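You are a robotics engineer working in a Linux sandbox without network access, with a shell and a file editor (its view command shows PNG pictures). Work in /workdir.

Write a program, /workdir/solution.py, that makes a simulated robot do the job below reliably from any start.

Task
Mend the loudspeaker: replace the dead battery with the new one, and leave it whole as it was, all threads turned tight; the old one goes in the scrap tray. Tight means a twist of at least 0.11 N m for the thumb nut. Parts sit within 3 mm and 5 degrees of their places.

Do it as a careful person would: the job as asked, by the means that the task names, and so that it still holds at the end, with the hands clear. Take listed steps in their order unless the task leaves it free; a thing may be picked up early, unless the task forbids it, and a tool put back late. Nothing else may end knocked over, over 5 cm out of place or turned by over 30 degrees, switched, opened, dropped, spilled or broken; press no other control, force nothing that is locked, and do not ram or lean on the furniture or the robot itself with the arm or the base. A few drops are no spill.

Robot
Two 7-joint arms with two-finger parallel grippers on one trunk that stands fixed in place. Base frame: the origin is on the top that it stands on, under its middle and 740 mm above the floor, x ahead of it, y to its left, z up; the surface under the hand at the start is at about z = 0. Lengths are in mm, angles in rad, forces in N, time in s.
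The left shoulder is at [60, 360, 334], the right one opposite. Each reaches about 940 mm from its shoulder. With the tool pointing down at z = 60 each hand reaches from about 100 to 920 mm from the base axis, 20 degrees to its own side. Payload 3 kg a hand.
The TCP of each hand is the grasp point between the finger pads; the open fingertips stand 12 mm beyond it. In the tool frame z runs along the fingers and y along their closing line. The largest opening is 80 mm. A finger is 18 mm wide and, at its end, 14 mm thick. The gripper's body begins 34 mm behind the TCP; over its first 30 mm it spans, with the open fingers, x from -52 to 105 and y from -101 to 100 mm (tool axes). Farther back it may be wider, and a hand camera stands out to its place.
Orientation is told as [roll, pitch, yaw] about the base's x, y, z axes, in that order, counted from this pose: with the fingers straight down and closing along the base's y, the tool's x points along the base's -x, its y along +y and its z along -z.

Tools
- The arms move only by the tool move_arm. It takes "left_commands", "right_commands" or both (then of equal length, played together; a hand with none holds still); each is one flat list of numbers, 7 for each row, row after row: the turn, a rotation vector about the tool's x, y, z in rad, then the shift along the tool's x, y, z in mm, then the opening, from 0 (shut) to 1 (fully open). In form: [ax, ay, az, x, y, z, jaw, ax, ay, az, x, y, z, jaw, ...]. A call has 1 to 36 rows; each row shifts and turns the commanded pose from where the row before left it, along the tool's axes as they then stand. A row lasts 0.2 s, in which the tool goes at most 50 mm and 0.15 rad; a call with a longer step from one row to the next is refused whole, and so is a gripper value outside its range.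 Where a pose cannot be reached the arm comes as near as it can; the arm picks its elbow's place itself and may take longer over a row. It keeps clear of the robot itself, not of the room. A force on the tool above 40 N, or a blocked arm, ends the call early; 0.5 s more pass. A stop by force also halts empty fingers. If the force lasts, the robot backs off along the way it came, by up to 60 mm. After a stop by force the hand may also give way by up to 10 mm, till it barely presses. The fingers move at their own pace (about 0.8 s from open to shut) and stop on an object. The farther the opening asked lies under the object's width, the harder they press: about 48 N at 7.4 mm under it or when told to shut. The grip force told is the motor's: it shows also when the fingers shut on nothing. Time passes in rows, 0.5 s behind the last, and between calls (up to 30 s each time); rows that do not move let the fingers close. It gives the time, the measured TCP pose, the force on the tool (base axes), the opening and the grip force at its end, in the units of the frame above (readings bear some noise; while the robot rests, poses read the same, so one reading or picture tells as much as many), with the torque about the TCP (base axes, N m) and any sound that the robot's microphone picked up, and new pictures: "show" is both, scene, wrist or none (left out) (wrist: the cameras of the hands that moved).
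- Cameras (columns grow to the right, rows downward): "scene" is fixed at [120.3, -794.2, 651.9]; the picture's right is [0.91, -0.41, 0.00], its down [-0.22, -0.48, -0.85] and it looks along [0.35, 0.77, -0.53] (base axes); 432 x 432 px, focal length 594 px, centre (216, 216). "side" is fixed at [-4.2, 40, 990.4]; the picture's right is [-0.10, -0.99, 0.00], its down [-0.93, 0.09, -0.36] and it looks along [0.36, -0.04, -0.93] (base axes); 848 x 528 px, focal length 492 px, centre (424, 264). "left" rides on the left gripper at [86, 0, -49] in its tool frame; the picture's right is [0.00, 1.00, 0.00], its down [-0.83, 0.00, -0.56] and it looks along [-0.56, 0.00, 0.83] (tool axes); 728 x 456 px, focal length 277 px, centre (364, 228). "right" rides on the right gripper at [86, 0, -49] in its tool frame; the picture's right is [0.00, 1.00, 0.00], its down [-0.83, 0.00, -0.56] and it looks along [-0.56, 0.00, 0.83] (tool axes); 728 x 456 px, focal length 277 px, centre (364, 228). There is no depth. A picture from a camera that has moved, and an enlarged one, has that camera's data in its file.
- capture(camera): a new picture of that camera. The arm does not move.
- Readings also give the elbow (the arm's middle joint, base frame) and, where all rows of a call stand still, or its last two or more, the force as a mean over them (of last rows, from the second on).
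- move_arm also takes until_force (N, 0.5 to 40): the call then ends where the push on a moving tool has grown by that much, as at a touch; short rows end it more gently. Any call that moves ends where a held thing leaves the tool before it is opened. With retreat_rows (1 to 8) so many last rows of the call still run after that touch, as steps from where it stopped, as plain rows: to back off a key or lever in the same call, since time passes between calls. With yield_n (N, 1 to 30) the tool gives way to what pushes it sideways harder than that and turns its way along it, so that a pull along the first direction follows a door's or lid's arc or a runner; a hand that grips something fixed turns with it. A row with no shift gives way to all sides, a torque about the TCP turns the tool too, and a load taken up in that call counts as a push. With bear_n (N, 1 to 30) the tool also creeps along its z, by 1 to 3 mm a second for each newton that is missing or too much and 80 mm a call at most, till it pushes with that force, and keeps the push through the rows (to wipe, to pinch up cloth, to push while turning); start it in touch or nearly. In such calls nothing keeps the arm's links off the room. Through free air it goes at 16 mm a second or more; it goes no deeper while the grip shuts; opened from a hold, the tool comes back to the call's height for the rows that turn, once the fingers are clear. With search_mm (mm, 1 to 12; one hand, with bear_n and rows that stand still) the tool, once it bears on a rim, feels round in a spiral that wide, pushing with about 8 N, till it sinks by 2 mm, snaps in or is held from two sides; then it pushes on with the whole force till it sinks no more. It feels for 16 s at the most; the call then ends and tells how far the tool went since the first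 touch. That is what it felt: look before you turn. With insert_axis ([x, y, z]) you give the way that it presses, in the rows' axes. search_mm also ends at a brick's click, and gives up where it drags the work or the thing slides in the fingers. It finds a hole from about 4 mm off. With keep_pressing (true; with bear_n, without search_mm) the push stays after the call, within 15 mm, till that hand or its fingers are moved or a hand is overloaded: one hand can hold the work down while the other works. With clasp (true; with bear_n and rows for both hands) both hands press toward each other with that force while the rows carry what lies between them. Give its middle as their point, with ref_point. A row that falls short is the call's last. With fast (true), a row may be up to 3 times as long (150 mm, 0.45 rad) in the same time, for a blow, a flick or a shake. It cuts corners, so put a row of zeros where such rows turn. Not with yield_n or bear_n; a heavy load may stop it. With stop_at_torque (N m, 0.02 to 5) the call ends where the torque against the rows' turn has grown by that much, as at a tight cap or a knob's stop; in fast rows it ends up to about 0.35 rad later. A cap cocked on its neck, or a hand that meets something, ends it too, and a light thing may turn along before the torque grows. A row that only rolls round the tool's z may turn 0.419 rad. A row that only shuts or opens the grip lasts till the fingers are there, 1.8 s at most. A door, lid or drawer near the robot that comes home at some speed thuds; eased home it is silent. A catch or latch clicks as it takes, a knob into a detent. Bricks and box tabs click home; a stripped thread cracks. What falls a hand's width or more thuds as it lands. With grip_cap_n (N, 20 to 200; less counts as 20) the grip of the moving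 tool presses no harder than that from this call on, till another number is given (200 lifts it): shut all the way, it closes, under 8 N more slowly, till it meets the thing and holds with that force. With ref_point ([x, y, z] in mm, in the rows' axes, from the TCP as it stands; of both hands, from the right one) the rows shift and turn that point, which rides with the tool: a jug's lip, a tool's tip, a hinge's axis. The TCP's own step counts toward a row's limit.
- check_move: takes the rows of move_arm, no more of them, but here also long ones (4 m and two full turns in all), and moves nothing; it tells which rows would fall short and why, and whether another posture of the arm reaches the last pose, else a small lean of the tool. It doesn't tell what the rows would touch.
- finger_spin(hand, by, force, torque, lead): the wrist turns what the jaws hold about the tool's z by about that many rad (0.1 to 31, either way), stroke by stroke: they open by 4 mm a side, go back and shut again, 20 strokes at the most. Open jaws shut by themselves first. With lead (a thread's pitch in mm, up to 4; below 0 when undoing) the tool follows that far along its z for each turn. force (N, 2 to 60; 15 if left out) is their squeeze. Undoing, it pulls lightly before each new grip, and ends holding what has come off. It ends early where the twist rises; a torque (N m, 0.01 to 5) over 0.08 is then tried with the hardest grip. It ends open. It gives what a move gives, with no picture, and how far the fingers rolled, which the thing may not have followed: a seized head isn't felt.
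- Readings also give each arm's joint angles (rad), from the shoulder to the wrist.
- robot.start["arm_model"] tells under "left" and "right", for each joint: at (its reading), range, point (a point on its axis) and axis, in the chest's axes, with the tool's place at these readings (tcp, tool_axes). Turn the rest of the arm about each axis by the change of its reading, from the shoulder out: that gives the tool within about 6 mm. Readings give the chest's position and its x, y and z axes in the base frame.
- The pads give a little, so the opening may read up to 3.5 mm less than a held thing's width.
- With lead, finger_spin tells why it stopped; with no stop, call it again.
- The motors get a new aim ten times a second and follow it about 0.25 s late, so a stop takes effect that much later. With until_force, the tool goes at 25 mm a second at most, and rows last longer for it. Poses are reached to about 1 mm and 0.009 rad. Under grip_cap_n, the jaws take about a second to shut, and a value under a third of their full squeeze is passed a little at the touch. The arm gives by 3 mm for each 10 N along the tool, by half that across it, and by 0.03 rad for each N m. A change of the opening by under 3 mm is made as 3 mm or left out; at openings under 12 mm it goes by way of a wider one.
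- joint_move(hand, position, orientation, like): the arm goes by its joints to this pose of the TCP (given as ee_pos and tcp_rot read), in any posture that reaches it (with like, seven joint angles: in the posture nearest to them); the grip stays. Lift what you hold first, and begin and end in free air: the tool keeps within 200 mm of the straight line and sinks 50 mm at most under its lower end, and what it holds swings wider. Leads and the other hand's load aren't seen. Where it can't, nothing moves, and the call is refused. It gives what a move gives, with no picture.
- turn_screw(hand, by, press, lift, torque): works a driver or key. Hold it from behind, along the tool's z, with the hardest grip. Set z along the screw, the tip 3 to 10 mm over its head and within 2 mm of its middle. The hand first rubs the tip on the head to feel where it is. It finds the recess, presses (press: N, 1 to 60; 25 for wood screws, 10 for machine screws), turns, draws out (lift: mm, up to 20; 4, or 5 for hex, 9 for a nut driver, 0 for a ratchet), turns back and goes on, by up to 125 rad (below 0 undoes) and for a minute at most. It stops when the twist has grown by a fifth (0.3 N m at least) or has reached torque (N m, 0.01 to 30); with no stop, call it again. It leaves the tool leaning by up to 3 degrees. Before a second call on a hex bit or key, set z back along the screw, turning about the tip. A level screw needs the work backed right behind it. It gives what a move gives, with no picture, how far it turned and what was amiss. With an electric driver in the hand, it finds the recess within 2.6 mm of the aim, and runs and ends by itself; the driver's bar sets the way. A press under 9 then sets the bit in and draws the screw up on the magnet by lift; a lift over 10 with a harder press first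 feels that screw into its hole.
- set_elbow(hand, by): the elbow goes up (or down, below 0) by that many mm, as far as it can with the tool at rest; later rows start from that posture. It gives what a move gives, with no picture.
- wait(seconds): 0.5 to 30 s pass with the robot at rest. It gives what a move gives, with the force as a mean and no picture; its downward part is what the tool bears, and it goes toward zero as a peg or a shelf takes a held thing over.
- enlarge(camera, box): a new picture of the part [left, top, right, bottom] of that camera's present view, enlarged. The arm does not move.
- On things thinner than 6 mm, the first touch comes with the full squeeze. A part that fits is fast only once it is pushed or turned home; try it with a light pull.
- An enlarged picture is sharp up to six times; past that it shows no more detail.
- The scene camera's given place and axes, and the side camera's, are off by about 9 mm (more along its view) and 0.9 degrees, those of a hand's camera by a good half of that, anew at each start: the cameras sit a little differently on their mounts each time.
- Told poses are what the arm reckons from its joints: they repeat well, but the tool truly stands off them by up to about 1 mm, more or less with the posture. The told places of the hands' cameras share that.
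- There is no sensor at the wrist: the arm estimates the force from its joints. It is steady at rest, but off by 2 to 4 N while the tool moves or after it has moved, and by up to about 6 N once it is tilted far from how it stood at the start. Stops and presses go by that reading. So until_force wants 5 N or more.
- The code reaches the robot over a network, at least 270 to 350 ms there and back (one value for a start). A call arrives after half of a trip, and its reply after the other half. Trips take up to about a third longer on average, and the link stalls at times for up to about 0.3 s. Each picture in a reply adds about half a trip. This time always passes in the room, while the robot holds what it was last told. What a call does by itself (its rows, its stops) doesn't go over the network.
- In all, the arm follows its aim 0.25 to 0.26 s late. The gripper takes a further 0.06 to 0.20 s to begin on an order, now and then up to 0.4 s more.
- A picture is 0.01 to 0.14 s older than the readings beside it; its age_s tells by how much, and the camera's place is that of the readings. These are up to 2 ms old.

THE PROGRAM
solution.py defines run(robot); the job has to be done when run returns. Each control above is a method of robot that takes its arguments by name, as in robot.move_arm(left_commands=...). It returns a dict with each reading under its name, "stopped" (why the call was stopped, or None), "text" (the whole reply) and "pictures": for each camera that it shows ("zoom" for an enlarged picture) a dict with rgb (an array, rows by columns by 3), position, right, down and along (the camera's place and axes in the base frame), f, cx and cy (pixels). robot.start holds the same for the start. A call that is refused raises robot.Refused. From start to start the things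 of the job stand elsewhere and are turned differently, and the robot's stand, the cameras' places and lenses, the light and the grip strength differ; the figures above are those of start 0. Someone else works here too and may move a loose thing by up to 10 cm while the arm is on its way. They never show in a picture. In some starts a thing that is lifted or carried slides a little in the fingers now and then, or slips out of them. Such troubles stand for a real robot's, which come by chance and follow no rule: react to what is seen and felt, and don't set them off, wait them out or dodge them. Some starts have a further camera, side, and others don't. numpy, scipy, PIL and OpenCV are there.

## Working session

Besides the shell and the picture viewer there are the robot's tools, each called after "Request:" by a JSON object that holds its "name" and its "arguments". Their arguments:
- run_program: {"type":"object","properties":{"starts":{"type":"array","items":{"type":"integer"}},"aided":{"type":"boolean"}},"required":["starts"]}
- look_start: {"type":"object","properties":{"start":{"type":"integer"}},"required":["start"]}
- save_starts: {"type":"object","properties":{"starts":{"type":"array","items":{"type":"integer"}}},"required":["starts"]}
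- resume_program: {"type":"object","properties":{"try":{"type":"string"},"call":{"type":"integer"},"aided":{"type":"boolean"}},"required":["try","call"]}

Start 0 reads:
time_s: 0.0
left_ee_pos: [619.9, 129.2, 349.8]
left_tcp_rot: [0.0, 0.0, 0.0]
left_wrist_force: [0.0, 0.0, 0.0]
left_ft_torque: [0.0, 0.0, 0.0]
left_width: 80.0
left_grip_force: 0.1
left_joint angles: [0.309, 0.162, 0.087, 1.815, -0.016, 1.166, 0.401]
left_elbow: [183.9, 313.0, 633.1]
right_ee_pos: [568.0, -304.5, 280.5]
right_tcp_rot: [0.0, 0.0, 0.0]
right_wrist_force: [0.0, 0.0, 0.0]
right_ft_torque: [0.0, 0.0, 0.0]
right_width: 80.0
right_grip_force: 0.0
right_joint angles: [0.07, -0.049, 0.038, 2.267, 0.002, 0.922, 0.106]
right_elbow: [127.0, -352.0, 654.0]
chest position: [0.1, -0.0, 334.0]
chest axes: [[1.0, 0.0, 0.0], [0.0, 1.0, 0.0], [0.0, 0.0, 1.0]]
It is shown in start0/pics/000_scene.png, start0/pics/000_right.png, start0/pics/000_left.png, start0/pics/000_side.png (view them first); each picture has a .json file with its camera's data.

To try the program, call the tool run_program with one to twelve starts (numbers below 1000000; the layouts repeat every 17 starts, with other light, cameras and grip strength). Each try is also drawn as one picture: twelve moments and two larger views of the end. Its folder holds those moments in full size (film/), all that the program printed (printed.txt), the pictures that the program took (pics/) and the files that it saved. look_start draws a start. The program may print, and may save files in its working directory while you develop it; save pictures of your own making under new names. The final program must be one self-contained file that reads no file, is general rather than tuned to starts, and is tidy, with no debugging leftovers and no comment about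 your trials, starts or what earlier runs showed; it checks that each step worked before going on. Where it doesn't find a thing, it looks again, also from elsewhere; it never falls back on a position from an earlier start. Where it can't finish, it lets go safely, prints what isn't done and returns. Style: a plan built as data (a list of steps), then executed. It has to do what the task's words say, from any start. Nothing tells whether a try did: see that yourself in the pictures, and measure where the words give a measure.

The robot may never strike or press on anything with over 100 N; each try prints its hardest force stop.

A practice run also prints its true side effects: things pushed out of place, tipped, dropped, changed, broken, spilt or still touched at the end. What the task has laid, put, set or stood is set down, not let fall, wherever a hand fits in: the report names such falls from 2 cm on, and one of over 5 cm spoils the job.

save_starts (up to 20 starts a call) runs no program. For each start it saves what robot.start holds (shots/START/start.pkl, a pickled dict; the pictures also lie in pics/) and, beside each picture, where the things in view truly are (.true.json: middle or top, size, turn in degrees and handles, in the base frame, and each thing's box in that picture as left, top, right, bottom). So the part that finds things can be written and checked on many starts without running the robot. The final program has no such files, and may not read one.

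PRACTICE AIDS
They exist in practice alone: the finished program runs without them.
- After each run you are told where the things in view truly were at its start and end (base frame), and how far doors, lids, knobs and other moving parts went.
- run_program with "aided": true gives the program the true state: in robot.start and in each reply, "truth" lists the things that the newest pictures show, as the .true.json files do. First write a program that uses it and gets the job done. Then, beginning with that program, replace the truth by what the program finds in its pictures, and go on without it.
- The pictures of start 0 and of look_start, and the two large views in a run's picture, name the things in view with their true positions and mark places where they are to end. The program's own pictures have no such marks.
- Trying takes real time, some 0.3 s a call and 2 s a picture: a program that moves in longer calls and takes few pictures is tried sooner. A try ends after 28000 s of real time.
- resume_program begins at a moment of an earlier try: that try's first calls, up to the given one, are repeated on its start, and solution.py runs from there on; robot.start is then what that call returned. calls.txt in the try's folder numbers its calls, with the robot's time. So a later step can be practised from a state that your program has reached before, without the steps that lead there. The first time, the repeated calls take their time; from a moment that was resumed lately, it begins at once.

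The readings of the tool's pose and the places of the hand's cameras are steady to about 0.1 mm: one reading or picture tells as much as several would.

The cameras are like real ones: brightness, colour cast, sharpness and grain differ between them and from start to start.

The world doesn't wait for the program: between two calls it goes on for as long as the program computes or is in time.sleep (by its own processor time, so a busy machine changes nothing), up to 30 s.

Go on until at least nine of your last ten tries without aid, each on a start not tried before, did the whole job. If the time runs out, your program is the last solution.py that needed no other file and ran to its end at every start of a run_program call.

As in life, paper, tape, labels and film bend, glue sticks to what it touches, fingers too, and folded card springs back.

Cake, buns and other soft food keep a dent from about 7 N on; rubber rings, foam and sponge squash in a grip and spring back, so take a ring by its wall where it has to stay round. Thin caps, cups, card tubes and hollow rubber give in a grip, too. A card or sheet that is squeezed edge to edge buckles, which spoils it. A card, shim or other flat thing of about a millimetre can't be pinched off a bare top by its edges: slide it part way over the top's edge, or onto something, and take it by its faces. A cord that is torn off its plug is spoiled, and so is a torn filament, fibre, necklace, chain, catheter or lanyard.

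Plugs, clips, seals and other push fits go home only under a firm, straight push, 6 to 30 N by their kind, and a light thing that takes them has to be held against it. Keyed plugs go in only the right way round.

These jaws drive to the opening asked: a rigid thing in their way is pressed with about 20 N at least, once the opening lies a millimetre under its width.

```bash
cd /workdir; ls -laR . | head -50; for f in start0/pics/*.json; do echo $f; cat $f; echo; done
```

```text
.:
total 16
drwxr-xr-x  4 agent agent 4096 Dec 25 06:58 .
drwxr-xr-x 22 root  root  4096 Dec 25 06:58 ..
drwxr-xr-x  2 agent agent 4096 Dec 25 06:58 pics
drwxr-xr-x  3 agent agent 4096 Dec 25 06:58 start0

./pics:
total 8
drwxr-xr-x 2 agent agent 4096 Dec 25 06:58 .
drwxr-xr-x 4 agent agent 4096 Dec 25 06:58 ..

./start0:
total 12
drwxr-xr-x 3 agent agent 4096 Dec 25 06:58 .
drwxr-xr-x 4 agent agent 4096 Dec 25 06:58 ..
drwxr-xr-x 2 agent agent 4096 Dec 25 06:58 pics

./start0/pics:
total 1792
drwxr-xr-x 2 agent agent   4096 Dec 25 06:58 .
drwxr-xr-x 3 agent agent   4096 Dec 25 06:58 ..
-rw-r--r-- 1 agent agent    192 Jan  1  1970 000_left.json
-rw-r--r-- 1 agent agent 500182 Jan  1  1970 000_left.png
-rw-r--r-- 1 agent agent    193 Jan  1  1970 000_right.json
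-rw-r--r-- 1 agent agent 372364 Jan  1  1970 000_right.png
-rw-r--r-- 1 agent agent    195 Jan  1  1970 000_scene.json
-rw-r--r-- 1 agent agent 274300 Jan  1  1970 000_scene.png
-rw-r--r-- 1 agent agent    194 Jan  1  1970 000_side.json
-rw-r--r-- 1 agent agent 655883 Jan  1  1970 000_side.png
start0/pics/000_left.json
{"position": [533.1, 129.6, 398.5], "right": [0.0009, 1.0, 0.0004], "down": [0.8271, -0.001, 0.5621], "along": [0.5621, -0.0001, -0.8271], "f": 277.4, "cx": 364.0, "cy": 228.0, "age_s": 0.077}
start0/pics/000_right.json
{"position": [481.6, -304.2, 328.8], "right": [0.0003, 1.0, 0.0005], "down": [0.8266, -0.0006, 0.5629], "along": [0.5629, 0.0002, -0.8266], "f": 277.4, "cx": 364.0, "cy": 228.0, "age_s": 0.091}
start0/pics/000_scene.json
{"position": [120.3, -794.2, 651.9], "right": [0.9113, -0.4118, 0.0], "down": [-0.219, -0.4847, -0.8468], "along": [0.3487, 0.7717, -0.5319], "f": 593.5, "cx": 216.0, "cy": 216.0, "age_s": 0.099}
start0/pics/000_side.json
{"position": [-4.2, 40.0, 990.4], "right": [-0.1015, -0.9948, 0.0], "down": [-0.9273, 0.0946, -0.3623], "along": [0.3604, -0.0368, -0.9321], "f": 491.9, "cx": 424.0, "cy": 264.0, "age_s": 0.102}
```

View /workdir/start0/pics/000_scene.png

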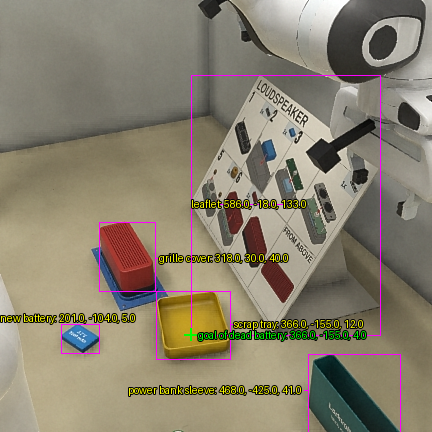

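View /workdir/start0/pics/000_side.png

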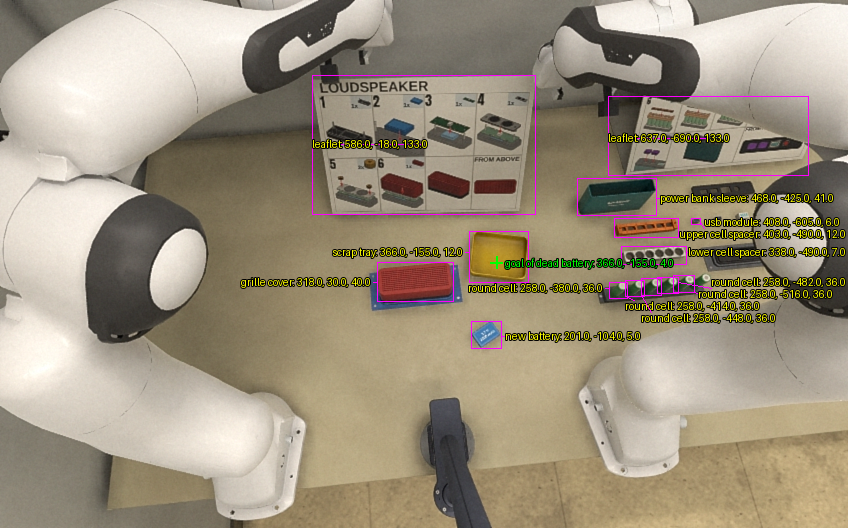

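View /workdir/start0/pics/000_left.png

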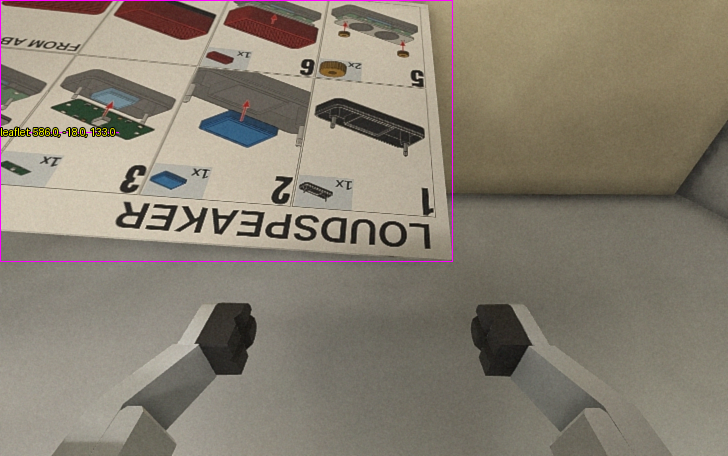

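View /workdir/start0/pics/000_right.png

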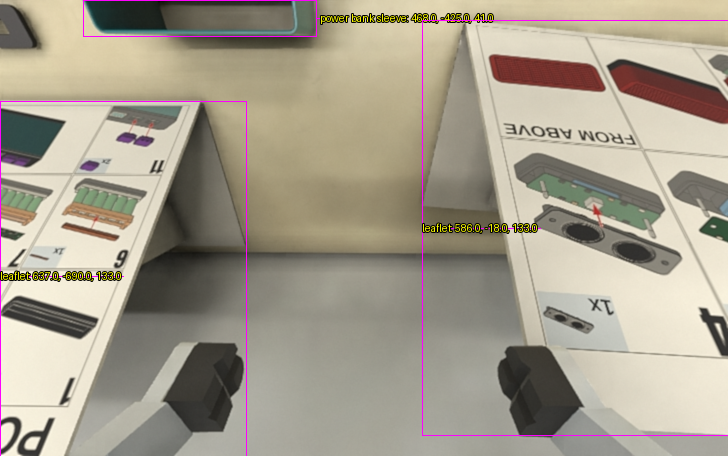

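Request:
{"name": "save_starts", "arguments": {"starts": [0,1,2,3,4,5,6,7,8,9,10,11,12,13,14,15,16]}}

```text
shots/0: start.pkl, pics/000_scene.true.json, pics/000_right.true.json, pics/000_left.true.json, pics/000_side.true.json
shots/1: start.pkl, pics/000_scene.true.json, pics/000_right.true.json, pics/000_left.true.json, pics/000_side.true.json
shots/2: start.pkl, pics/000_scene.true.json, pics/000_right.true.json, pics/000_left.true.json, pics/000_side.true.json
shots/3: start.pkl, pics/000_scene.true.json, pics/000_right.true.json, pics/000_left.true.json, pics/000_side.true.json
shots/4: start.pkl, pics/000_scene.true.json, pics/000_right.true.json, pics/000_left.true.json, pics/000_side.true.json
shots/5: start.pkl, pics/000_scene.true.json, pics/000_right.true.json, pics/000_left.true.json, pics/000_side.true.json
shots/6: start.pkl, pics/000_scene.true.json, pics/000_right.true.json, pics/000_left.true.json, pics/000_side.true.json
shots/7: start.pkl, pics/000_scene.true.json, pics/000_right.true.json, pics/000_left.true.json, pics/000_side.true.json
shots/8: start.pkl, pics/000_scene.true.json, pics/000_right.true.json, pics/000_left.true.json, pics/000_side.true.json
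shots/9: start.pkl, pics/000_scene.true.json, pics/000_right.true.json, pics/000_left.true.json, pics/000_side.true.json
shots/10: start.pkl, pics/000_scene.true.json, pics/000_right.true.json, pics/000_left.true.json, pics/000_side.true.json
shots/11: start.pkl, pics/000_scene.true.json, pics/000_right.true.json, pics/000_left.true.json, pics/000_side.true.json
shots/12: start.pkl, pics/000_scene.true.json, pics/000_right.true.json, pics/000_left.true.json, pics/000_side.true.json
shots/13: start.pkl, pics/000_scene.true.json, pics/000_right.true.json, pics/000_left.true.json, pics/000_side.true.json
shots/14: start.pkl, pics/000_scene.true.json, pics/000_right.true.json, pics/000_left.true.json, pics/000_side.true.json
shots/15: start.pkl, pics/000_scene.true.json, pics/000_right.true.json, pics/000_left.true.json, pics/000_side.true.json
shots/16: start.pkl, pics/000_scene.true.json, pics/000_right.true.json, pics/000_left.true.json, pics/000_side.true.json
```

```bash
cd /workdir; nproc; free -g; python3 -c "import sys,cv2,scipy,numpy,PIL;print(sys.version,cv2.__version__,scipy.__version__,numpy.__version__,PIL.__version__)"; pip list 2>/dev/null | head -50
```

```text
2
               total        used        free      shared  buff/cache   available
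Mem:               3           0           3           0           0           3
Swap:              0           0           0
3.13.15 (main, Aug  5 2026, 12:25:43) [GCC 15.3.0] 4.12.0 1.16.1 2.3.5 12.3.0
```

```bash
cd /workdir; ls -R shots/0 shots/1; for c in scene side; do cat shots/0/pics/000_$c.true.json; echo; done; python3 -c "
import pickle
s=pickle.load(open('shots/0/start.pkl','rb'))
for k,v in s.items():
    if k=='pictures':
        for c,p in v.items(): print(c,{a:(b.shape if a=='rgb' else b) for a,b in p.items()})
    else: print(k,repr(v))
"
```

```text
shots/0:
pics
start.pkl

shots/0/pics:
000_left.json
000_left.png
000_left.true.json
000_right.json
000_right.png
000_right.true.json
000_scene.json
000_scene.png
000_scene.true.json
000_side.json
000_side.png
000_side.true.json

shots/1:
pics
start.pkl

shots/1/pics:
000_left.json
000_left.png
000_left.true.json
000_right.json
000_right.png
000_right.true.json
000_scene.json
000_scene.png
000_scene.true.json
000_side.json
000_side.png
000_side.true.json
{"time_s": 0.0, "things": [{"name": "new battery", "centre": [201.0, -104.0, 5.0], "size": [50.0, 34.0, 10.0], "yaw": -62.0, "tilt": 0, "foot_top_z": [0.0, 10.0], "box": [61, 324, 99, 353]}, {"name": "grille cover", "centre": [318.0, 30.0, 40.0], "size": [150.0, 58.0, 41.0], "yaw": -90.0, "tilt": 0, "foot_top_z": [19.0, 60.0], "box": [99, 222, 155, 291]}, {"name": "scrap tray", "top": [366.0, -155.0, 4.0], "size": [112.0, 92.0], "yaw": -103.0}, {"name": "power bank sleeve", "centre": [468.0, -425.0, 41.0], "size": [141.0, 33.0, 82.0], "yaw": -90.0, "tilt": 0, "foot_top_z": [0.0, 82.0], "box": [308, 354, 400, 432]}, {"name": "leaflet", "centre": [586.0, -18.0, 133.0], "size": [420.0, 193.0, 265.0], "yaw": -95.0, "tilt": 0, "foot_top_z": [0.0, 265.0], "box":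 [191, 75, 380, 335]}, {"name": "upper cell spacer", "centre": [403.0, -490.0, 12.0], "size": [131.0, 23.0, 24.0], "yaw": -90.0, "tilt": 0, "foot_top_z": [0.0, 24.0]}, {"name": "scrap tray", "centre": [366.0, -155.0, 12.0], "size": [120.0, 100.0, 24.0], "yaw": 77.0, "tilt": 0, "foot_top_z": [0.0, 24.0], "box": [156, 291, 230, 359]}, {"name": "round cell", "centre": [258.0, -380.0, 36.0], "size": [18.0, 18.0, 65.0], "yaw": -90.0, "tilt": 0, "foot_top_z": [3.0, 68.0]}, {"name": "lower cell spacer", "centre": [338.0, -490.0, 7.0], "size": [131.0, 23.0, 14.0], "yaw": -90.0, "tilt": 0, "foot_top_z": [0.0, 14.0]}, {"name": "round cell", "centre": [258.0, -414.0, 36.0], "size": [18.0, 18.0, 65.0], "yaw": -90.0, "tilt": 0, "foot_top_z": [3.0, 68.0]}, {"name": "round cell", "centre": [258.0, -448.0, 36.0], "size": [18.0, 18.0, 65.0], "yaw": -90.0, "tilt": 0, "foot_top_z": [3.0, 68.0]}, {"name": "round cell", "centre": [258.0, -482.0, 36.0], "size": [18.0, 18.0, 65.0], "yaw": -90.0, "tilt": 0, "foot_top_z": [3.0, 68.0]}, {"name": "usb module", "centre": [408.0, -605.0, 6.0], "size": [14.0, 8.0, 12.0], "yaw": -90.0, "tilt": 0, "foot_top_z": [0.0, 12.0]}, {"name": "leaflet", "centre": [637.0, -690.0, 133.0], "size": [420.0, 193.0, 265.0], "yaw": -90.0, "tilt": 0, "foot_top_z": [0.0, 265.0]}, {"name": "round cell", "centre": [258.0, -516.0, 36.0], "size": [18.0, 18.0, 65.0], "yaw": -90.0, "tilt": 0, "foot_top_z": [3.0, 68.0]}]}
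{"time_s": 0.0, "things": [{"name": "new battery", "centre": [201.0, -104.0, 5.0], "size": [50.0, 34.0, 10.0], "yaw": -62.0, "tilt": 0, "foot_top_z": [0.0, 10.0], "box": [471, 321, 501, 348]}, {"name": "grille cover", "centre": [318.0, 30.0, 40.0], "size": [150.0, 58.0, 41.0], "yaw": -90.0, "tilt": 0, "foot_top_z": [19.0, 60.0], "box": [377, 262, 453, 301]}, {"name": "scrap tray", "top": [366.0, -155.0, 4.0], "size": [112.0, 92.0], "yaw": -103.0}, {"name": "power bank sleeve", "centre": [468.0, -425.0, 41.0], "size": [141.0, 33.0, 82.0], "yaw": -90.0, "tilt": 0, "foot_top_z": [0.0, 82.0], "box": [577, 178, 656, 215]}, {"name": "leaflet", "centre": [586.0, -18.0, 133.0], "size": [420.0, 193.0, 265.0], "yaw": -95.0, "tilt": 0, "foot_top_z": [0.0, 265.0], "box": [312, 75, 535, 214]}, {"name": "upper cell spacer", "centre": [403.0, -490.0, 12.0], "size": [131.0, 23.0, 24.0], "yaw": -90.0, "tilt": 0, "foot_top_z": [0.0, 24.0], "box": [614, 218, 678, 237]}, {"name": "scrap tray", "centre": [366.0, -155.0, 12.0], "size": [120.0, 100.0, 24.0], "yaw": 77.0, "tilt": 0, "foot_top_z": [0.0, 24.0], "box": [469, 231, 528, 282]}, {"name": "round cell", "centre": [258.0, -380.0, 36.0], "size": [18.0, 18.0, 65.0], "yaw": -90.0, "tilt": 0, "foot_top_z": [3.0, 68.0], "box": [609, 282, 627, 298]}, {"name": "lower cell spacer", "centre": [338.0, -490.0, 7.0], "size": [131.0, 23.0, 14.0], "yaw": -90.0, "tilt": 0, "foot_top_z": [0.0, 14.0], "box": [621, 246, 686, 264]}, {"name": "round cell", "centre": [258.0, -414.0, 36.0], "size": [18.0, 18.0, 65.0], "yaw": -90.0, "tilt": 0, "foot_top_z": [3.0, 68.0], "box": [625, 280, 644, 296]}, {"name": "round cell", "centre": [258.0, -448.0, 36.0], "size": [18.0, 18.0, 65.0], "yaw": -90.0, "tilt": 0, "foot_top_z": [3.0, 68.0], "box": [641, 278, 661, 295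]}, {"name": "round cell", "centre": [258.0, -482.0, 36.0], "size": [18.0, 18.0, 65.0], "yaw": -90.0, "tilt": 0, "foot_top_z": [3.0, 68.0], "box": [657, 277, 678, 293]}, {"name": "usb module", "centre": [408.0, -605.0, 6.0], "size": [14.0, 8.0, 12.0], "yaw": -90.0, "tilt": 0, "foot_top_z": [0.0, 12.0], "box": [691, 218, 700, 224]}, {"name": "leaflet", "centre": [637.0, -690.0, 133.0], "size": [420.0, 193.0, 265.0], "yaw": -90.0, "tilt": 0, "foot_top_z": [0.0, 265.0], "box": [608, 96, 808, 175]}, {"name": "round cell", "centre": [258.0, -516.0, 36.0], "size": [18.0, 18.0, 65.0], "yaw": -90.0, "tilt": 0, "foot_top_z": [3.0, 68.0], "box": [673, 275, 694, 292]}]}
stopped None
text 'time_s: 0.0\nleft_ee_pos: [619.9, 129.2, 349.8]\nleft_tcp_rot: [0.0, 0.0, 0.0]\nleft_wrist_force: [0.0, 0.0, 0.0]\nleft_ft_torque: [0.0, 0.0, 0.0]\nleft_width: 80.0\nleft_grip_force: 0.1\nleft_joint angles: [0.309, 0.162, 0.087, 1.815, -0.016, 1.166, 0.401]\nleft_elbow: [183.9, 313.0, 633.1]\nright_ee_pos: [568.0, -304.5, 280.5]\nright_tcp_rot: [0.0, 0.0, 0.0]\nright_wrist_force: [0.0, 0.0, 0.0]\nright_ft_torque: [0.0, 0.0, 0.0]\nright_width: 80.0\nright_grip_force: 0.0\nright_joint angles: [0.07, -0.049, 0.038, 2.267, 0.002, 0.922, 0.106]\nright_elbow: [127.0, -352.0, 654.0]\nchest position: [0.1, -0.0, 334.0]\nchest axes: [[1.0, 0.0, 0.0], [0.0, 1.0, 0.0], [0.0, 0.0, 1.0]]'
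time_s 0.0
left_ee_pos [619.9, 129.2, 349.8]
left_tcp_rot [0.0, 0.0, 0.0]
left_wrist_force [0.0, 0.0, 0.0]
left_ft_torque [0.0, 0.0, 0.0]
left_width 80.0
left_grip_force 0.1
left_joint angles [0.309, 0.162, 0.087, 1.815, -0.016, 1.166, 0.401]
left_elbow [183.9, 313.0, 633.1]
right_ee_pos [568.0, -304.5, 280.5]
right_tcp_rot [0.0, 0.0, 0.0]
right_wrist_force [0.0, 0.0, 0.0]
right_ft_torque [0.0, 0.0, 0.0]
right_width 80.0
right_grip_force 0.0
right_joint angles [0.07, -0.049, 0.038, 2.267, 0.002, 0.922, 0.106]
right_elbow [127.0, -352.0, 654.0]
chest position [0.1, -0.0, 334.0]
chest axes [[1.0, 0.0, 0.0], [0.0, 1.0, 0.0], [0.0, 0.0, 1.0]]
scene {'position': array([ 120.3, -794.2,  651.9]), 'right': array([ 0.9113, -0.4118,  0.    ]), 'down': array([-0.219 , -0.4847, -0.8468]), 'along': array([ 0.3487,  0.7717, -0.5319]), 'f': 593.5, 'cx': 216.0, 'cy': 216.0, 'age_s': 0.099, 'rgb': (432, 432, 3)}
right {'position': array([ 481.6, -304.2,  328.8]), 'right': array([3.e-04, 1.e+00, 5.e-04]), 'down': array([ 8.266e-01, -6.000e-04,  5.629e-01]), 'along': array([ 5.629e-01,  2.000e-04, -8.266e-01]), 'f': 277.4, 'cx': 364.0, 'cy': 228.0, 'age_s': 0.091, 'rgb': (456, 728, 3)}
left {'position': array([533.1, 129.6, 398.5]), 'right': array([9.e-04, 1.e+00, 4.e-04]), 'down': array([ 0.8271, -0.001 ,  0.5621]), 'along': array([ 5.621e-01, -1.000e-04, -8.271e-01]), 'f': 277.4, 'cx': 364.0, 'cy': 228.0, 'age_s': 0.077, 'rgb': (456, 728, 3)}
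side {'position': array([ -4.2,  40. , 990.4]), 'right': array([-0.1015, -0.9948,  0.    ]), 'down': array([-0.9273,  0.0946, -0.3623]), 'along': array([ 0.3604, -0.0368, -0.9321]), 'f': 491.9, 'cx': 424.0, 'cy': 264.0, 'age_s': 0.102, 'rgb': (528, 848, 3)}
arm_model {'left': {'at': [0.30823, 0.16197, 0.08796, 1.81514, -0.01536, 1.16536, 0.40073], 'range': [[-2.86234, 2.86234], [-1.72788, 1.72788], [-2.86234, 2.86234], [0.10472, 3.03687], [-2.86234, 2.86234], [-0.57596, 3.12414], [-3.64774, 2.07694]], 'point': [[60.0, 360.0, 0.0], [60.0, 360.0, 0.0], [108.6, 344.5, 311.9], [183.7, 313.0, 298.6], [538.9, 163.7, 222.9], [538.9, 163.7, 222.9], [619.9, 129.3, 115.8]], 'axis': [[0.0, 0.0, -1.0], [0.3034, 0.9529, 0.0], [-0.1537, 0.0489, -0.9869], [0.3849, 0.9229, -0.0142], [-0.8458, 0.3588, 0.3947], [0.3905, 0.9206, -0.0001], [0.0003, 0.0, 1.0]], 'slides': [False, False, False, False, False, False, False], 'tcp': [619.9, 129.3, 15.8], 'tool_axes': [[-1.0, 0.0004, 0.0003], [0.0004, 1.0, 0.0], [-0.0003, 0.0, -1.0]]}, 'right': {'at': [0.07051, -0.04835, 0.03805, 2.26788, 0.00227, 0.92153, 0.10664], 'range': [[-2.86234, 2.86234], [-1.72788, 1.72788], [-2.86234, 2.86234], [0.10472, 3.03687], [-2.86234, 2.86234], [-0.57596, 3.12414], [-3.64774, 2.07694]], 'point': [[60.0, -360.0, 0.0], [60.0, -360.0, 0.0], [44.8, -361.1, 315.7], [126.7, -352.1, 319.6], [480.5, -313.9, 153.3], [480.5, -313.9, 153.3], [568.0, -304.5, 46.4]], 'axis': [[0.0, 0.0, 1.0], [-0.0704, 0.9975, 0.0], [-0.0482, -0.0034, 0.9988], [-0.1083, 0.9941, -0.0018], [0.7922, 0.0852, -0.6043], [-0.1069, 0.9943, 0.0], [0.0005, 0.0, -1.0]], 'slides': [False, False, False, False, False, False, False], 'tcp': [568.0, -304.5, -53.6], 'tool_axes': [[-1.0, -0.0004, -0.0005], [-0.0004, 1.0, 0.0], [0.0005, 0.0, -1.0]]}}
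```

```bash
cd /workdir; cat > lst.py <<'E'
import pickle,json,numpy as np,sys
from PIL import Image
for i in range(17):
    s=pickle.load(open(f'shots/{i}/start.pkl','rb'))
    t=json.load(open(f'shots/{i}/pics/000_scene.true.json'))['things']
    print('==',i,s['left_ee_pos'],s['left_tcp_rot'],s['right_ee_pos'],s['right_tcp_rot'],s['chest position'],list(s['pictures']), s['pictures']['scene']['position'], s['pictures']['left']['f'],s['pictures']['right']['f'],s['pictures']['left']['rgb'].shape)
    for o in t:
        if 'centre' in o: print('   ',o['name'],o['centre'],o['size'],o['yaw'],o['foot_top_z'])
E
python3 lst.py
```

```text
== 0 [619.9, 129.2, 349.8] [0.0, 0.0, 0.0] [568.0, -304.5, 280.5] [0.0, 0.0, 0.0] [0.1, -0.0, 334.0] ['scene', 'right', 'left', 'side'] [ 120.3 -794.2  651.9] 277.4 277.4 (456, 728, 3)
    new battery [201.0, -104.0, 5.0] [50.0, 34.0, 10.0] -62.0 [0.0, 10.0]
    grille cover [318.0, 30.0, 40.0] [150.0, 58.0, 41.0] -90.0 [19.0, 60.0]
    power bank sleeve [468.0, -425.0, 41.0] [141.0, 33.0, 82.0] -90.0 [0.0, 82.0]
    leaflet [586.0, -18.0, 133.0] [420.0, 193.0, 265.0] -95.0 [0.0, 265.0]
    upper cell spacer [403.0, -490.0, 12.0] [131.0, 23.0, 24.0] -90.0 [0.0, 24.0]
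    scrap tray [366.0, -155.0, 12.0] [120.0, 100.0, 24.0] 77.0 [0.0, 24.0]
    round cell [258.0, -380.0, 36.0] [18.0, 18.0, 65.0] -90.0 [3.0, 68.0]
    lower cell spacer [338.0, -490.0, 7.0] [131.0, 23.0, 14.0] -90.0 [0.0, 14.0]
    round cell [258.0, -414.0, 36.0] [18.0, 18.0, 65.0] -90.0 [3.0, 68.0]
    round cell [258.0, -448.0, 36.0] [18.0, 18.0, 65.0] -90.0 [3.0, 68.0]
    round cell [258.0, -482.0, 36.0] [18.0, 18.0, 65.0] -90.0 [3.0, 68.0]
    usb module [408.0, -605.0, 6.0] [14.0, 8.0, 12.0] -90.0 [0.0, 12.0]
    leaflet [637.0, -690.0, 133.0] [420.0, 193.0, 265.0] -90.0 [0.0, 265.0]
    round cell [258.0, -516.0, 36.0] [18.0, 18.0, 65.0] -90.0 [3.0, 68.0]
== 1 [498.2, 255.4, 272.2] [0.0, 0.0, 0.0] [600.4, -109.7, 349.6] [0.0, 0.0, 0.0] [0.1, -0.0, 334.1] ['scene', 'right', 'left', 'side'] [-9.270e+01  6.000e-01  8.804e+02] 277.4 277.4 (456, 728, 3)
    new battery [153.0, 117.0, 5.0] [50.0, 34.0, 10.0] -145.0 [0.0, 10.0]
    grille cover [268.0, 80.0, 40.0] [150.0, 58.0, 41.0] -90.0 [19.0, 60.0]
    leaflet [509.0, 50.0, 133.0] [420.0, 193.0, 265.0] -84.0 [0.0, 265.0]
    speaker back shell [268.0, 80.0, 28.0] [150.0, 58.0, 50.0] -90.0 [3.0, 53.0]
    power bank sleeve [418.0, -375.0, 41.0] [141.0, 33.0, 82.0] -90.0 [0.0, 82.0]
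== 2 [584.9, 336.9, 268.6] [0.0, 0.0, 0.002] [552.1, -166.0, 332.8] [0.0, 0.0, 0.0] [0.2, -0.1, 334.0] ['scene', 'right', 'left', 'side'] [ 182.7 -628.7  702.1] 277.4 277.4 (456, 728, 3)
    new battery [222.0, -42.0, 5.0] [50.0, 34.0, 10.0] -56.0 [0.0, 10.0]
    grille cover [318.0, 80.0, 40.0] [150.0, 58.0, 41.0] -90.0 [19.0, 60.0]
    leaflet [613.0, 176.0, 133.0] [420.0, 193.0, 265.0] -96.0 [0.0, 265.0]
    scrap tray [383.0, -162.0, 12.0] [120.0, 100.0, 24.0] -107.0 [0.0, 24.0]
    power bank sleeve [468.0, -375.0, 41.0] [141.0, 33.0, 82.0] -90.0 [0.0, 82.0]
    round cell [258.0, -330.0, 36.0] [18.0, 18.0, 65.0] -90.0 [3.0, 68.0]
== 3 [538.6, 359.2, 319.2] [0.0, 0.0, 0.0] [500.8, -165.6, 300.1] [0.002, 0.0, 0.002] [0.0, -0.2, 333.9] ['scene', 'right', 'left', 'side'] [  14.9 -628.9  582.9] 277.4 277.4 (456, 728, 3)
    new battery [352.0, -41.0, 5.0] [50.0, 34.0, 10.0] -27.0 [0.0, 10.0]
    grille cover [318.0, 130.0, 40.0] [150.0, 58.0, 41.0] -90.0 [19.0, 60.0]
    leaflet [583.0, 198.0, 133.0] [420.0, 193.0, 265.0] -93.0 [0.0, 265.0]
    power bank sleeve [468.0, -325.0, 41.0] [141.0, 33.0, 82.0] -90.0 [0.0, 82.0]
    scrap tray [374.0, -181.0, 12.0] [120.0, 100.0, 24.0] -77.0 [0.0, 24.0]
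    round cell [258.0, -280.0, 36.0] [18.0, 18.0, 65.0] -90.0 [3.0, 68.0]
    upper cell spacer [403.0, -390.0, 12.0] [131.0, 23.0, 24.0] -90.0 [0.0, 24.0]
    round cell [258.0, -314.0, 36.0] [18.0, 18.0, 65.0] -90.0 [3.0, 68.0]
    round cell [258.0, -348.0, 36.0] [18.0, 18.0, 65.0] -90.0 [3.0, 68.0]
    lower cell spacer [338.0, -390.0, 7.0] [131.0, 23.0, 14.0] -90.0 [0.0, 14.0]
    round cell [258.0, -382.0, 36.0] [18.0, 18.0, 65.0] -90.0 [3.0, 68.0]
    round cell [258.0, -416.0, 36.0] [18.0, 18.0, 65.0] -90.0 [3.0, 68.0]
    speaker back shell [318.0, 130.0, 28.0] [150.0, 58.0, 50.0] -90.0 [3.0, 53.0]
== 4 [538.2, 281.6, 265.9] [0.0, 0.002, 0.0] [599.5, -139.5, 273.9] [0.0, 0.0, 0.0] [0.1, -0.0, 333.9] ['scene', 'right', 'left', 'side'] [358.8 601.5 766.4] 277.4 277.4 (456, 728, 3)
    new battery [405.0, -39.0, 5.0] [50.0, 34.0, 10.0] -126.0 [0.0, 10.0]
    grille cover [318.0, 130.0, 40.0] [150.0, 58.0, 41.0] -90.0 [19.0, 60.0]
    leaflet [576.0, 37.0, 133.0] [420.0, 193.0, 265.0] -83.0 [0.0, 265.0]
    power bank sleeve [468.0, -325.0, 41.0] [141.0, 33.0, 82.0] -90.0 [0.0, 82.0]
    speaker back shell [318.0, 130.0, 28.0] [150.0, 58.0, 50.0] -90.0 [3.0, 53.0]
    upper cell spacer [403.0, -390.0, 12.0] [131.0, 23.0, 24.0] -90.0 [0.0, 24.0]
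    scrap tray [258.0, -100.0, 12.0] [120.0, 100.0, 24.0] -125.0 [0.0, 24.0]
    round cell [258.0, -280.0, 36.0] [18.0, 18.0, 65.0] -90.0 [3.0, 68.0]
== 5 [436.0, 491.1, 350.7] [0.0, 0.0, 0.002] [616.3, 56.9, 254.4] [0.0, 0.0, 0.0] [0.1, -0.0, 334.1] ['scene', 'right', 'left', 'side'] [-142.1 -151.7  816.5] 277.4 277.4 (456, 728, 3)
    new battery [151.0, 48.0, 5.0] [50.0, 34.0, 10.0] 158.0 [0.0, 10.0]
    grille cover [318.0, 230.0, 40.0] [150.0, 58.0, 41.0] -90.0 [19.0, 60.0]
    leaflet [561.0, 303.0, 133.0] [420.0, 193.0, 265.0] -95.0 [0.0, 265.0]
    power bank sleeve [468.0, -225.0, 41.0] [141.0, 33.0, 82.0] -90.0 [0.0, 82.0]
    speaker back shell [318.0, 230.0, 28.0] [150.0, 58.0, 50.0] -90.0 [3.0, 53.0]
    scrap tray [264.0, -37.0, 12.0] [120.0, 100.0, 24.0] -3.0 [0.0, 24.0]
== 6 [516.0, 430.1, 272.8] [0.0, 0.002, 0.0] [524.6, -38.6, 286.5] [0.0, -0.002, 0.002] [-0.0, -0.1, 334.2] ['scene', 'right', 'left', 'side'] [ -73.3 -296.8  812.8] 277.4 277.4 (456, 728, 3)
    new battery [353.0, 155.0, 5.0] [50.0, 34.0, 10.0] 175.0 [0.0, 10.0]
    grille cover [268.0, 130.0, 40.0] [150.0, 58.0, 41.0] -90.0 [19.0, 60.0]
    leaflet [535.0, 140.0, 133.0] [420.0, 193.0, 265.0] -93.0 [0.0, 265.0]
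    scrap tray [257.0, -97.0, 12.0] [120.0, 100.0, 24.0] 76.0 [0.0, 24.0]
    power bank sleeve [418.0, -325.0, 41.0] [141.0, 33.0, 82.0] -90.0 [0.0, 82.0]
    speaker back shell [268.0, 130.0, 28.0] [150.0, 58.0, 50.0] -90.0 [3.0, 53.0]
== 7 [589.3, 271.7, 336.3] [0.0, 0.0, 0.0] [553.1, -190.1, 264.5] [0.0, 0.0, 0.0] [0.1, -0.1, 333.8] ['scene', 'right', 'left', 'side'] [-85.7 -14.  888.1] 277.4 277.4 (456, 728, 3)
    new battery [355.0, 6.0, 5.0] [50.0, 34.0, 10.0] 64.0 [0.0, 10.0]
    grille cover [268.0, 80.0, 40.0] [150.0, 58.0, 41.0] -90.0 [19.0, 60.0]
    leaflet [514.0, 119.0, 133.0] [420.0, 193.0, 265.0] -93.0 [0.0, 265.0]
    power bank sleeve [418.0, -375.0, 41.0] [141.0, 33.0, 82.0] -90.0 [0.0, 82.0]
    scrap tray [324.0, -130.0, 12.0] [120.0, 100.0, 24.0] 73.0 [0.0, 24.0]
    upper cell spacer [353.0, -440.0, 12.0] [131.0, 23.0, 24.0] -90.0 [0.0, 24.0]
    round cell [208.0, -330.0, 36.0] [18.0, 18.0, 65.0] -90.0 [3.0, 68.0]
    lower cell spacer [288.0, -440.0, 7.0] [131.0, 23.0, 14.0] -90.0 [0.0, 14.0]
    round cell [208.0, -364.0, 36.0] [18.0, 18.0, 65.0] -90.0 [3.0, 68.0]
== 8 [545.9, 272.3, 317.9] [0.0, 0.002, 0.002] [498.0, -210.1, 276.7] [0.0, 0.002, 0.0] [0.1, 0.1, 334.1] ['scene', 'right', 'left', 'side'] [  19.5 -636.2  771.3] 277.4 277.4 (456, 728, 3)
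    new battery [226.0, 200.0, 5.0] [50.0, 34.0, 10.0] 66.0 [0.0, 10.0]
    grille cover [318.0, 30.0, 40.0] [150.0, 58.0, 41.0] -90.0 [19.0, 60.0]
    scrap tray [381.0, -280.0, 12.0] [120.0, 100.0, 24.0] -87.0 [0.0, 24.0]
    leaflet [523.0, 60.0, 133.0] [420.0, 193.0, 265.0] -88.0 [0.0, 265.0]
    power bank sleeve [468.0, -425.0, 41.0] [141.0, 33.0, 82.0] -90.0 [0.0, 82.0]
    round cell [258.0, -380.0, 36.0] [18.0, 18.0, 65.0] -90.0 [3.0, 68.0]
    round cell [258.0, -414.0, 36.0] [18.0, 18.0, 65.0] -90.0 [3.0, 68.0]
    upper cell spacer [403.0, -490.0, 12.0] [131.0, 23.0, 24.0] -90.0 [0.0, 24.0]
    speaker back shell [318.0, 30.0, 28.0] [150.0, 58.0, 50.0] -90.0 [3.0, 53.0]
    round cell [258.0, -448.0, 36.0] [18.0, 18.0, 65.0] -90.0 [3.0, 68.0]
    lower cell spacer [338.0, -490.0, 7.0] [131.0, 23.0, 14.0] -90.0 [0.0, 14.0]
    round cell [258.0, -482.0, 36.0] [18.0, 18.0, 65.0] -90.0 [3.0, 68.0]
== 9 [513.9, 321.2, 251.8] [0.0, -0.002, 0.0] [505.0, -122.4, 313.1] [0.0, 0.0, 0.002] [0.0, 0.1, 333.9] ['scene', 'right', 'left', 'side'] [  34.5 -280.9  848.9] 277.4 277.4 (456, 728, 3)
    new battery [414.0, 163.0, 5.0] [50.0, 34.0, 10.0] 44.0 [0.0, 10.0]
    grille cover [318.0, 130.0, 40.0] [150.0, 58.0, 41.0] -90.0 [19.0, 60.0]
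    leaflet [570.0, 249.0, 133.0] [420.0, 193.0, 265.0] -87.0 [0.0, 265.0]
    scrap tray [429.0, -93.0, 12.0] [120.0, 100.0, 24.0] -12.0 [0.0, 24.0]
    power bank sleeve [468.0, -325.0, 41.0] [141.0, 33.0, 82.0] -90.0 [0.0, 82.0]
    speaker back shell [318.0, 130.0, 28.0] [150.0, 58.0, 50.0] -90.0 [3.0, 53.0]
    round cell [258.0, -280.0, 36.0] [18.0, 18.0, 65.0] -90.0 [3.0, 68.0]
    upper cell spacer [403.0, -390.0, 12.0] [131.0, 23.0, 24.0] -90.0 [0.0, 24.0]
== 10 [376.8, 556.1, 249.5] [0.0, 0.0, 0.0] [558.8, 36.1, 245.5] [0.0, 0.0, -0.002] [-0.1, -0.1, 334.1] ['scene', 'right', 'left', 'side'] [ -95.  -266.3  700. ] 277.4 277.4 (456, 728, 3)
    new battery [425.0, 267.0, 5.0] [50.0, 34.0, 10.0] -113.0 [0.0, 10.0]
    grille cover [318.0, 230.0, 40.0] [150.0, 58.0, 41.0] -90.0 [19.0, 60.0]
    scrap tray [400.0, -23.0, 12.0] [120.0, 100.0, 24.0] 10.0 [0.0, 24.0]
    leaflet [601.0, 309.0, 133.0] [420.0, 193.0, 265.0] -92.0 [0.0, 265.0]
    power bank sleeve [468.0, -225.0, 41.0] [141.0, 33.0, 82.0] -90.0 [0.0, 82.0]
    speaker back shell [318.0, 230.0, 28.0] [150.0, 58.0, 50.0] -90.0 [3.0, 53.0]
    round cell [258.0, -180.0, 36.0] [18.0, 18.0, 65.0] -90.0 [3.0, 68.0]
    upper cell spacer [403.0, -290.0, 12.0] [131.0, 23.0, 24.0] -90.0 [0.0, 24.0]
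    round cell [258.0, -214.0, 36.0] [18.0, 18.0, 65.0] -90.0 [3.0, 68.0]
== 11 [510.7, 343.9, 317.2] [0.0, -0.002, 0.0] [654.1, -191.4, 274.4] [0.0, -0.002, 0.0] [0.0, 0.0, 333.8] ['scene', 'right', 'left', 'side'] [ 311.1 -937.6  826.1] 277.4 277.4 (456, 728, 3)
    new battery [398.0, 24.0, 5.0] [50.0, 34.0, 10.0] -154.0 [0.0, 10.0]
    grille cover [318.0, 130.0, 40.0] [150.0, 58.0, 41.0] -90.0 [19.0, 60.0]
    leaflet [571.0, 18.0, 133.0] [420.0, 193.0, 265.0] -86.0 [0.0, 265.0]
    power bank sleeve [468.0, -325.0, 41.0] [141.0, 33.0, 82.0] -90.0 [0.0, 82.0]
    upper cell spacer [403.0, -390.0, 12.0] [131.0, 23.0, 24.0] -90.0 [0.0, 24.0]
    speaker back shell [318.0, 130.0, 28.0] [150.0, 58.0, 50.0] -90.0 [3.0, 53.0]
    leaflet [637.0, -590.0, 133.0] [420.0, 193.0, 265.0] -90.0 [0.0, 265.0]
== 12 [429.1, 521.3, 350.7] [0.0, 0.0, 0.002] [484.8, -16.6, 335.0] [0.0, 0.0, 0.001] [0.1, 0.0, 334.1] ['scene', 'right', 'left', 'side'] [-311.9 -247.6  730.2] 277.4 277.4 (456, 728, 3)
    new battery [181.0, 147.0, 5.0] [50.0, 34.0, 10.0] -159.0 [0.0, 10.0]
    grille cover [318.0, 180.0, 40.0] [150.0, 58.0, 41.0] -90.0 [19.0, 60.0]
    leaflet [512.0, 181.0, 133.0] [420.0, 193.0, 265.0] -98.0 [0.0, 265.0]
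    power bank sleeve [468.0, -275.0, 41.0] [141.0, 33.0, 82.0] -90.0 [0.0, 82.0]
    scrap tray [273.0, -94.0, 12.0] [120.0, 100.0, 24.0] 8.0 [0.0, 24.0]
    speaker back shell [318.0, 180.0, 28.0] [150.0, 58.0, 50.0] -90.0 [3.0, 53.0]
    round cell [258.0, -230.0, 36.0] [18.0, 18.0, 65.0] -90.0 [3.0, 68.0]
== 13 [568.5, 357.7, 250.1] [0.0, 0.0, 0.0] [564.1, -171.1, 244.1] [0.0, 0.0, 0.0] [0.2, -0.1, 334.0] ['scene', 'right', 'left', 'side'] [ -24.8 -283.2  843.1] 277.4 277.4 (456, 728, 3)
    new battery [270.0, -116.0, 5.0] [50.0, 34.0, 10.0] -110.0 [0.0, 10.0]
    grille cover [318.0, 130.0, 40.0] [150.0, 58.0, 41.0] -90.0 [19.0, 60.0]
    leaflet [625.0, 15.0, 133.0] [420.0, 193.0, 265.0] -89.0 [0.0, 265.0]
    power bank sleeve [468.0, -325.0, 41.0] [141.0, 33.0, 82.0] -90.0 [0.0, 82.0]
    scrap tray [431.0, -51.0, 12.0] [120.0, 100.0, 24.0] -106.0 [0.0, 24.0]
    upper cell spacer [403.0, -390.0, 12.0] [131.0, 23.0, 24.0] -90.0 [0.0, 24.0]
    round cell [258.0, -280.0, 36.0] [18.0, 18.0, 65.0] -90.0 [3.0, 68.0]
    lower cell spacer [338.0, -390.0, 7.0] [131.0, 23.0, 14.0] -90.0 [0.0, 14.0]
    round cell [258.0, -314.0, 36.0] [18.0, 18.0, 65.0] -90.0 [3.0, 68.0]
    speaker back shell [318.0, 130.0, 28.0] [150.0, 58.0, 50.0] -90.0 [3.0, 53.0]
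== 14 [490.5, 181.0, 339.2] [0.0, 0.0, 0.0] [534.8, -254.6, 349.9] [0.0, 0.0, 0.0] [0.0, 0.1, 334.0] ['scene', 'right', 'left', 'side'] [-338.8  223.5  785.1] 277.4 277.4 (456, 728, 3)
    new battery [154.0, -5.0, 5.0] [50.0, 34.0, 10.0] 170.0 [0.0, 10.0]
    grille cover [268.0, 80.0, 40.0] [150.0, 58.0, 41.0] -90.0 [19.0, 60.0]
    leaflet [500.0, 153.0, 133.0] [420.0, 193.0, 265.0] -69.0 [0.0, 265.0]
    power bank sleeve [418.0, -375.0, 41.0] [141.0, 33.0, 82.0] -90.0 [0.0, 82.0]
    scrap tray [327.0, -200.0, 12.0] [120.0, 100.0, 24.0] -59.0 [0.0, 24.0]
    speaker back shell [268.0, 80.0, 28.0] [150.0, 58.0, 50.0] -90.0 [3.0, 53.0]
    upper cell spacer [353.0, -440.0, 12.0] [131.0, 23.0, 24.0] -90.0 [0.0, 24.0]
== 15 [505.2, 442.7, 249.1] [0.0, 0.0, -0.002] [532.5, -60.2, 246.8] [0.0, 0.0, 0.0] [-0.1, -0.0, 334.1] ['scene', 'right', 'left', 'side'] [ 320.3 -847.6  837.7] 277.4 277.4 (456, 728, 3)
    new battery [242.0, 40.0, 5.0] [50.0, 34.0, 10.0] -98.0 [0.0, 10.0]
    grille cover [318.0, 130.0, 40.0] [150.0, 58.0, 41.0] -90.0 [19.0, 60.0]
    leaflet [536.0, 142.0, 133.0] [420.0, 193.0, 265.0] -80.0 [0.0, 265.0]
    power bank sleeve [468.0, -325.0, 41.0] [141.0, 33.0, 82.0] -90.0 [0.0, 82.0]
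    speaker back shell [318.0, 130.0, 28.0] [150.0, 58.0, 50.0] -90.0 [3.0, 53.0]
    scrap tray [217.0, -89.0, 12.0] [120.0, 100.0, 24.0] -59.0 [0.0, 24.0]
    round cell [258.0, -280.0, 36.0] [18.0, 18.0, 65.0] -90.0 [3.0, 68.0]
    upper cell spacer [403.0, -390.0, 12.0] [131.0, 23.0, 24.0] -90.0 [0.0, 24.0]
    round cell [258.0, -314.0, 36.0] [18.0, 18.0, 65.0] -90.0 [3.0, 68.0]
== 16 [436.5, 492.5, 270.2] [0.0, 0.0, 0.0] [575.6, 70.1, 323.7] [0.0, 0.0, 0.002] [0.0, -0.2, 334.0] ['scene', 'right', 'left', 'side'] [ -62.7 -324.7  652.8] 277.4 277.4 (456, 728, 3)
    new battery [398.0, 226.0, 5.0] [50.0, 34.0, 10.0] 51.0 [0.0, 10.0]
    grille cover [268.0, 230.0, 40.0] [150.0, 58.0, 41.0] -90.0 [19.0, 60.0]
    leaflet [549.0, 303.0, 133.0] [420.0, 193.0, 265.0] -88.0 [0.0, 265.0]
    speaker back shell [268.0, 230.0, 28.0] [150.0, 58.0, 50.0] -90.0 [3.0, 53.0]
    power bank sleeve [418.0, -225.0, 41.0] [141.0, 33.0, 82.0] -90.0 [0.0, 82.0]
    scrap tray [275.0, -2.0, 12.0] [120.0, 100.0, 24.0] 69.0 [0.0, 24.0]
```

```bash
cd /workdir; mkdir -p v; python3 -c "
import pickle,numpy as np,cv2
ims=[pickle.load(open(f'shots/{i}/start.pkl','rb'))['pictures'] for i in range(17)]
def grid(L,n):
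    h=max(a.shape[0] for a in L);w=max(a.shape[1] for a in L)
    G=np.zeros((h*((len(L)+n-1)//n),w*n,3),np.uint8)
    for k,a in enumerate(L): G[k//n*h:k//n*h+a.shape[0],k%n*w:k%n*w+a.shape[1]]=a
    return G[...,::-1]
cv2.imwrite('v/sc1.png',grid([p['scene']['rgb'] for p in ims[:9]],3))
cv2.imwrite('v/sc2.png',grid([p['scene']['rgb'] for p in ims[9:]],3))
cv2.imwrite('v/si1.png',grid([p['side']['rgb'] for p in ims[1:7]],2))
"
```

```text
(no output)
```

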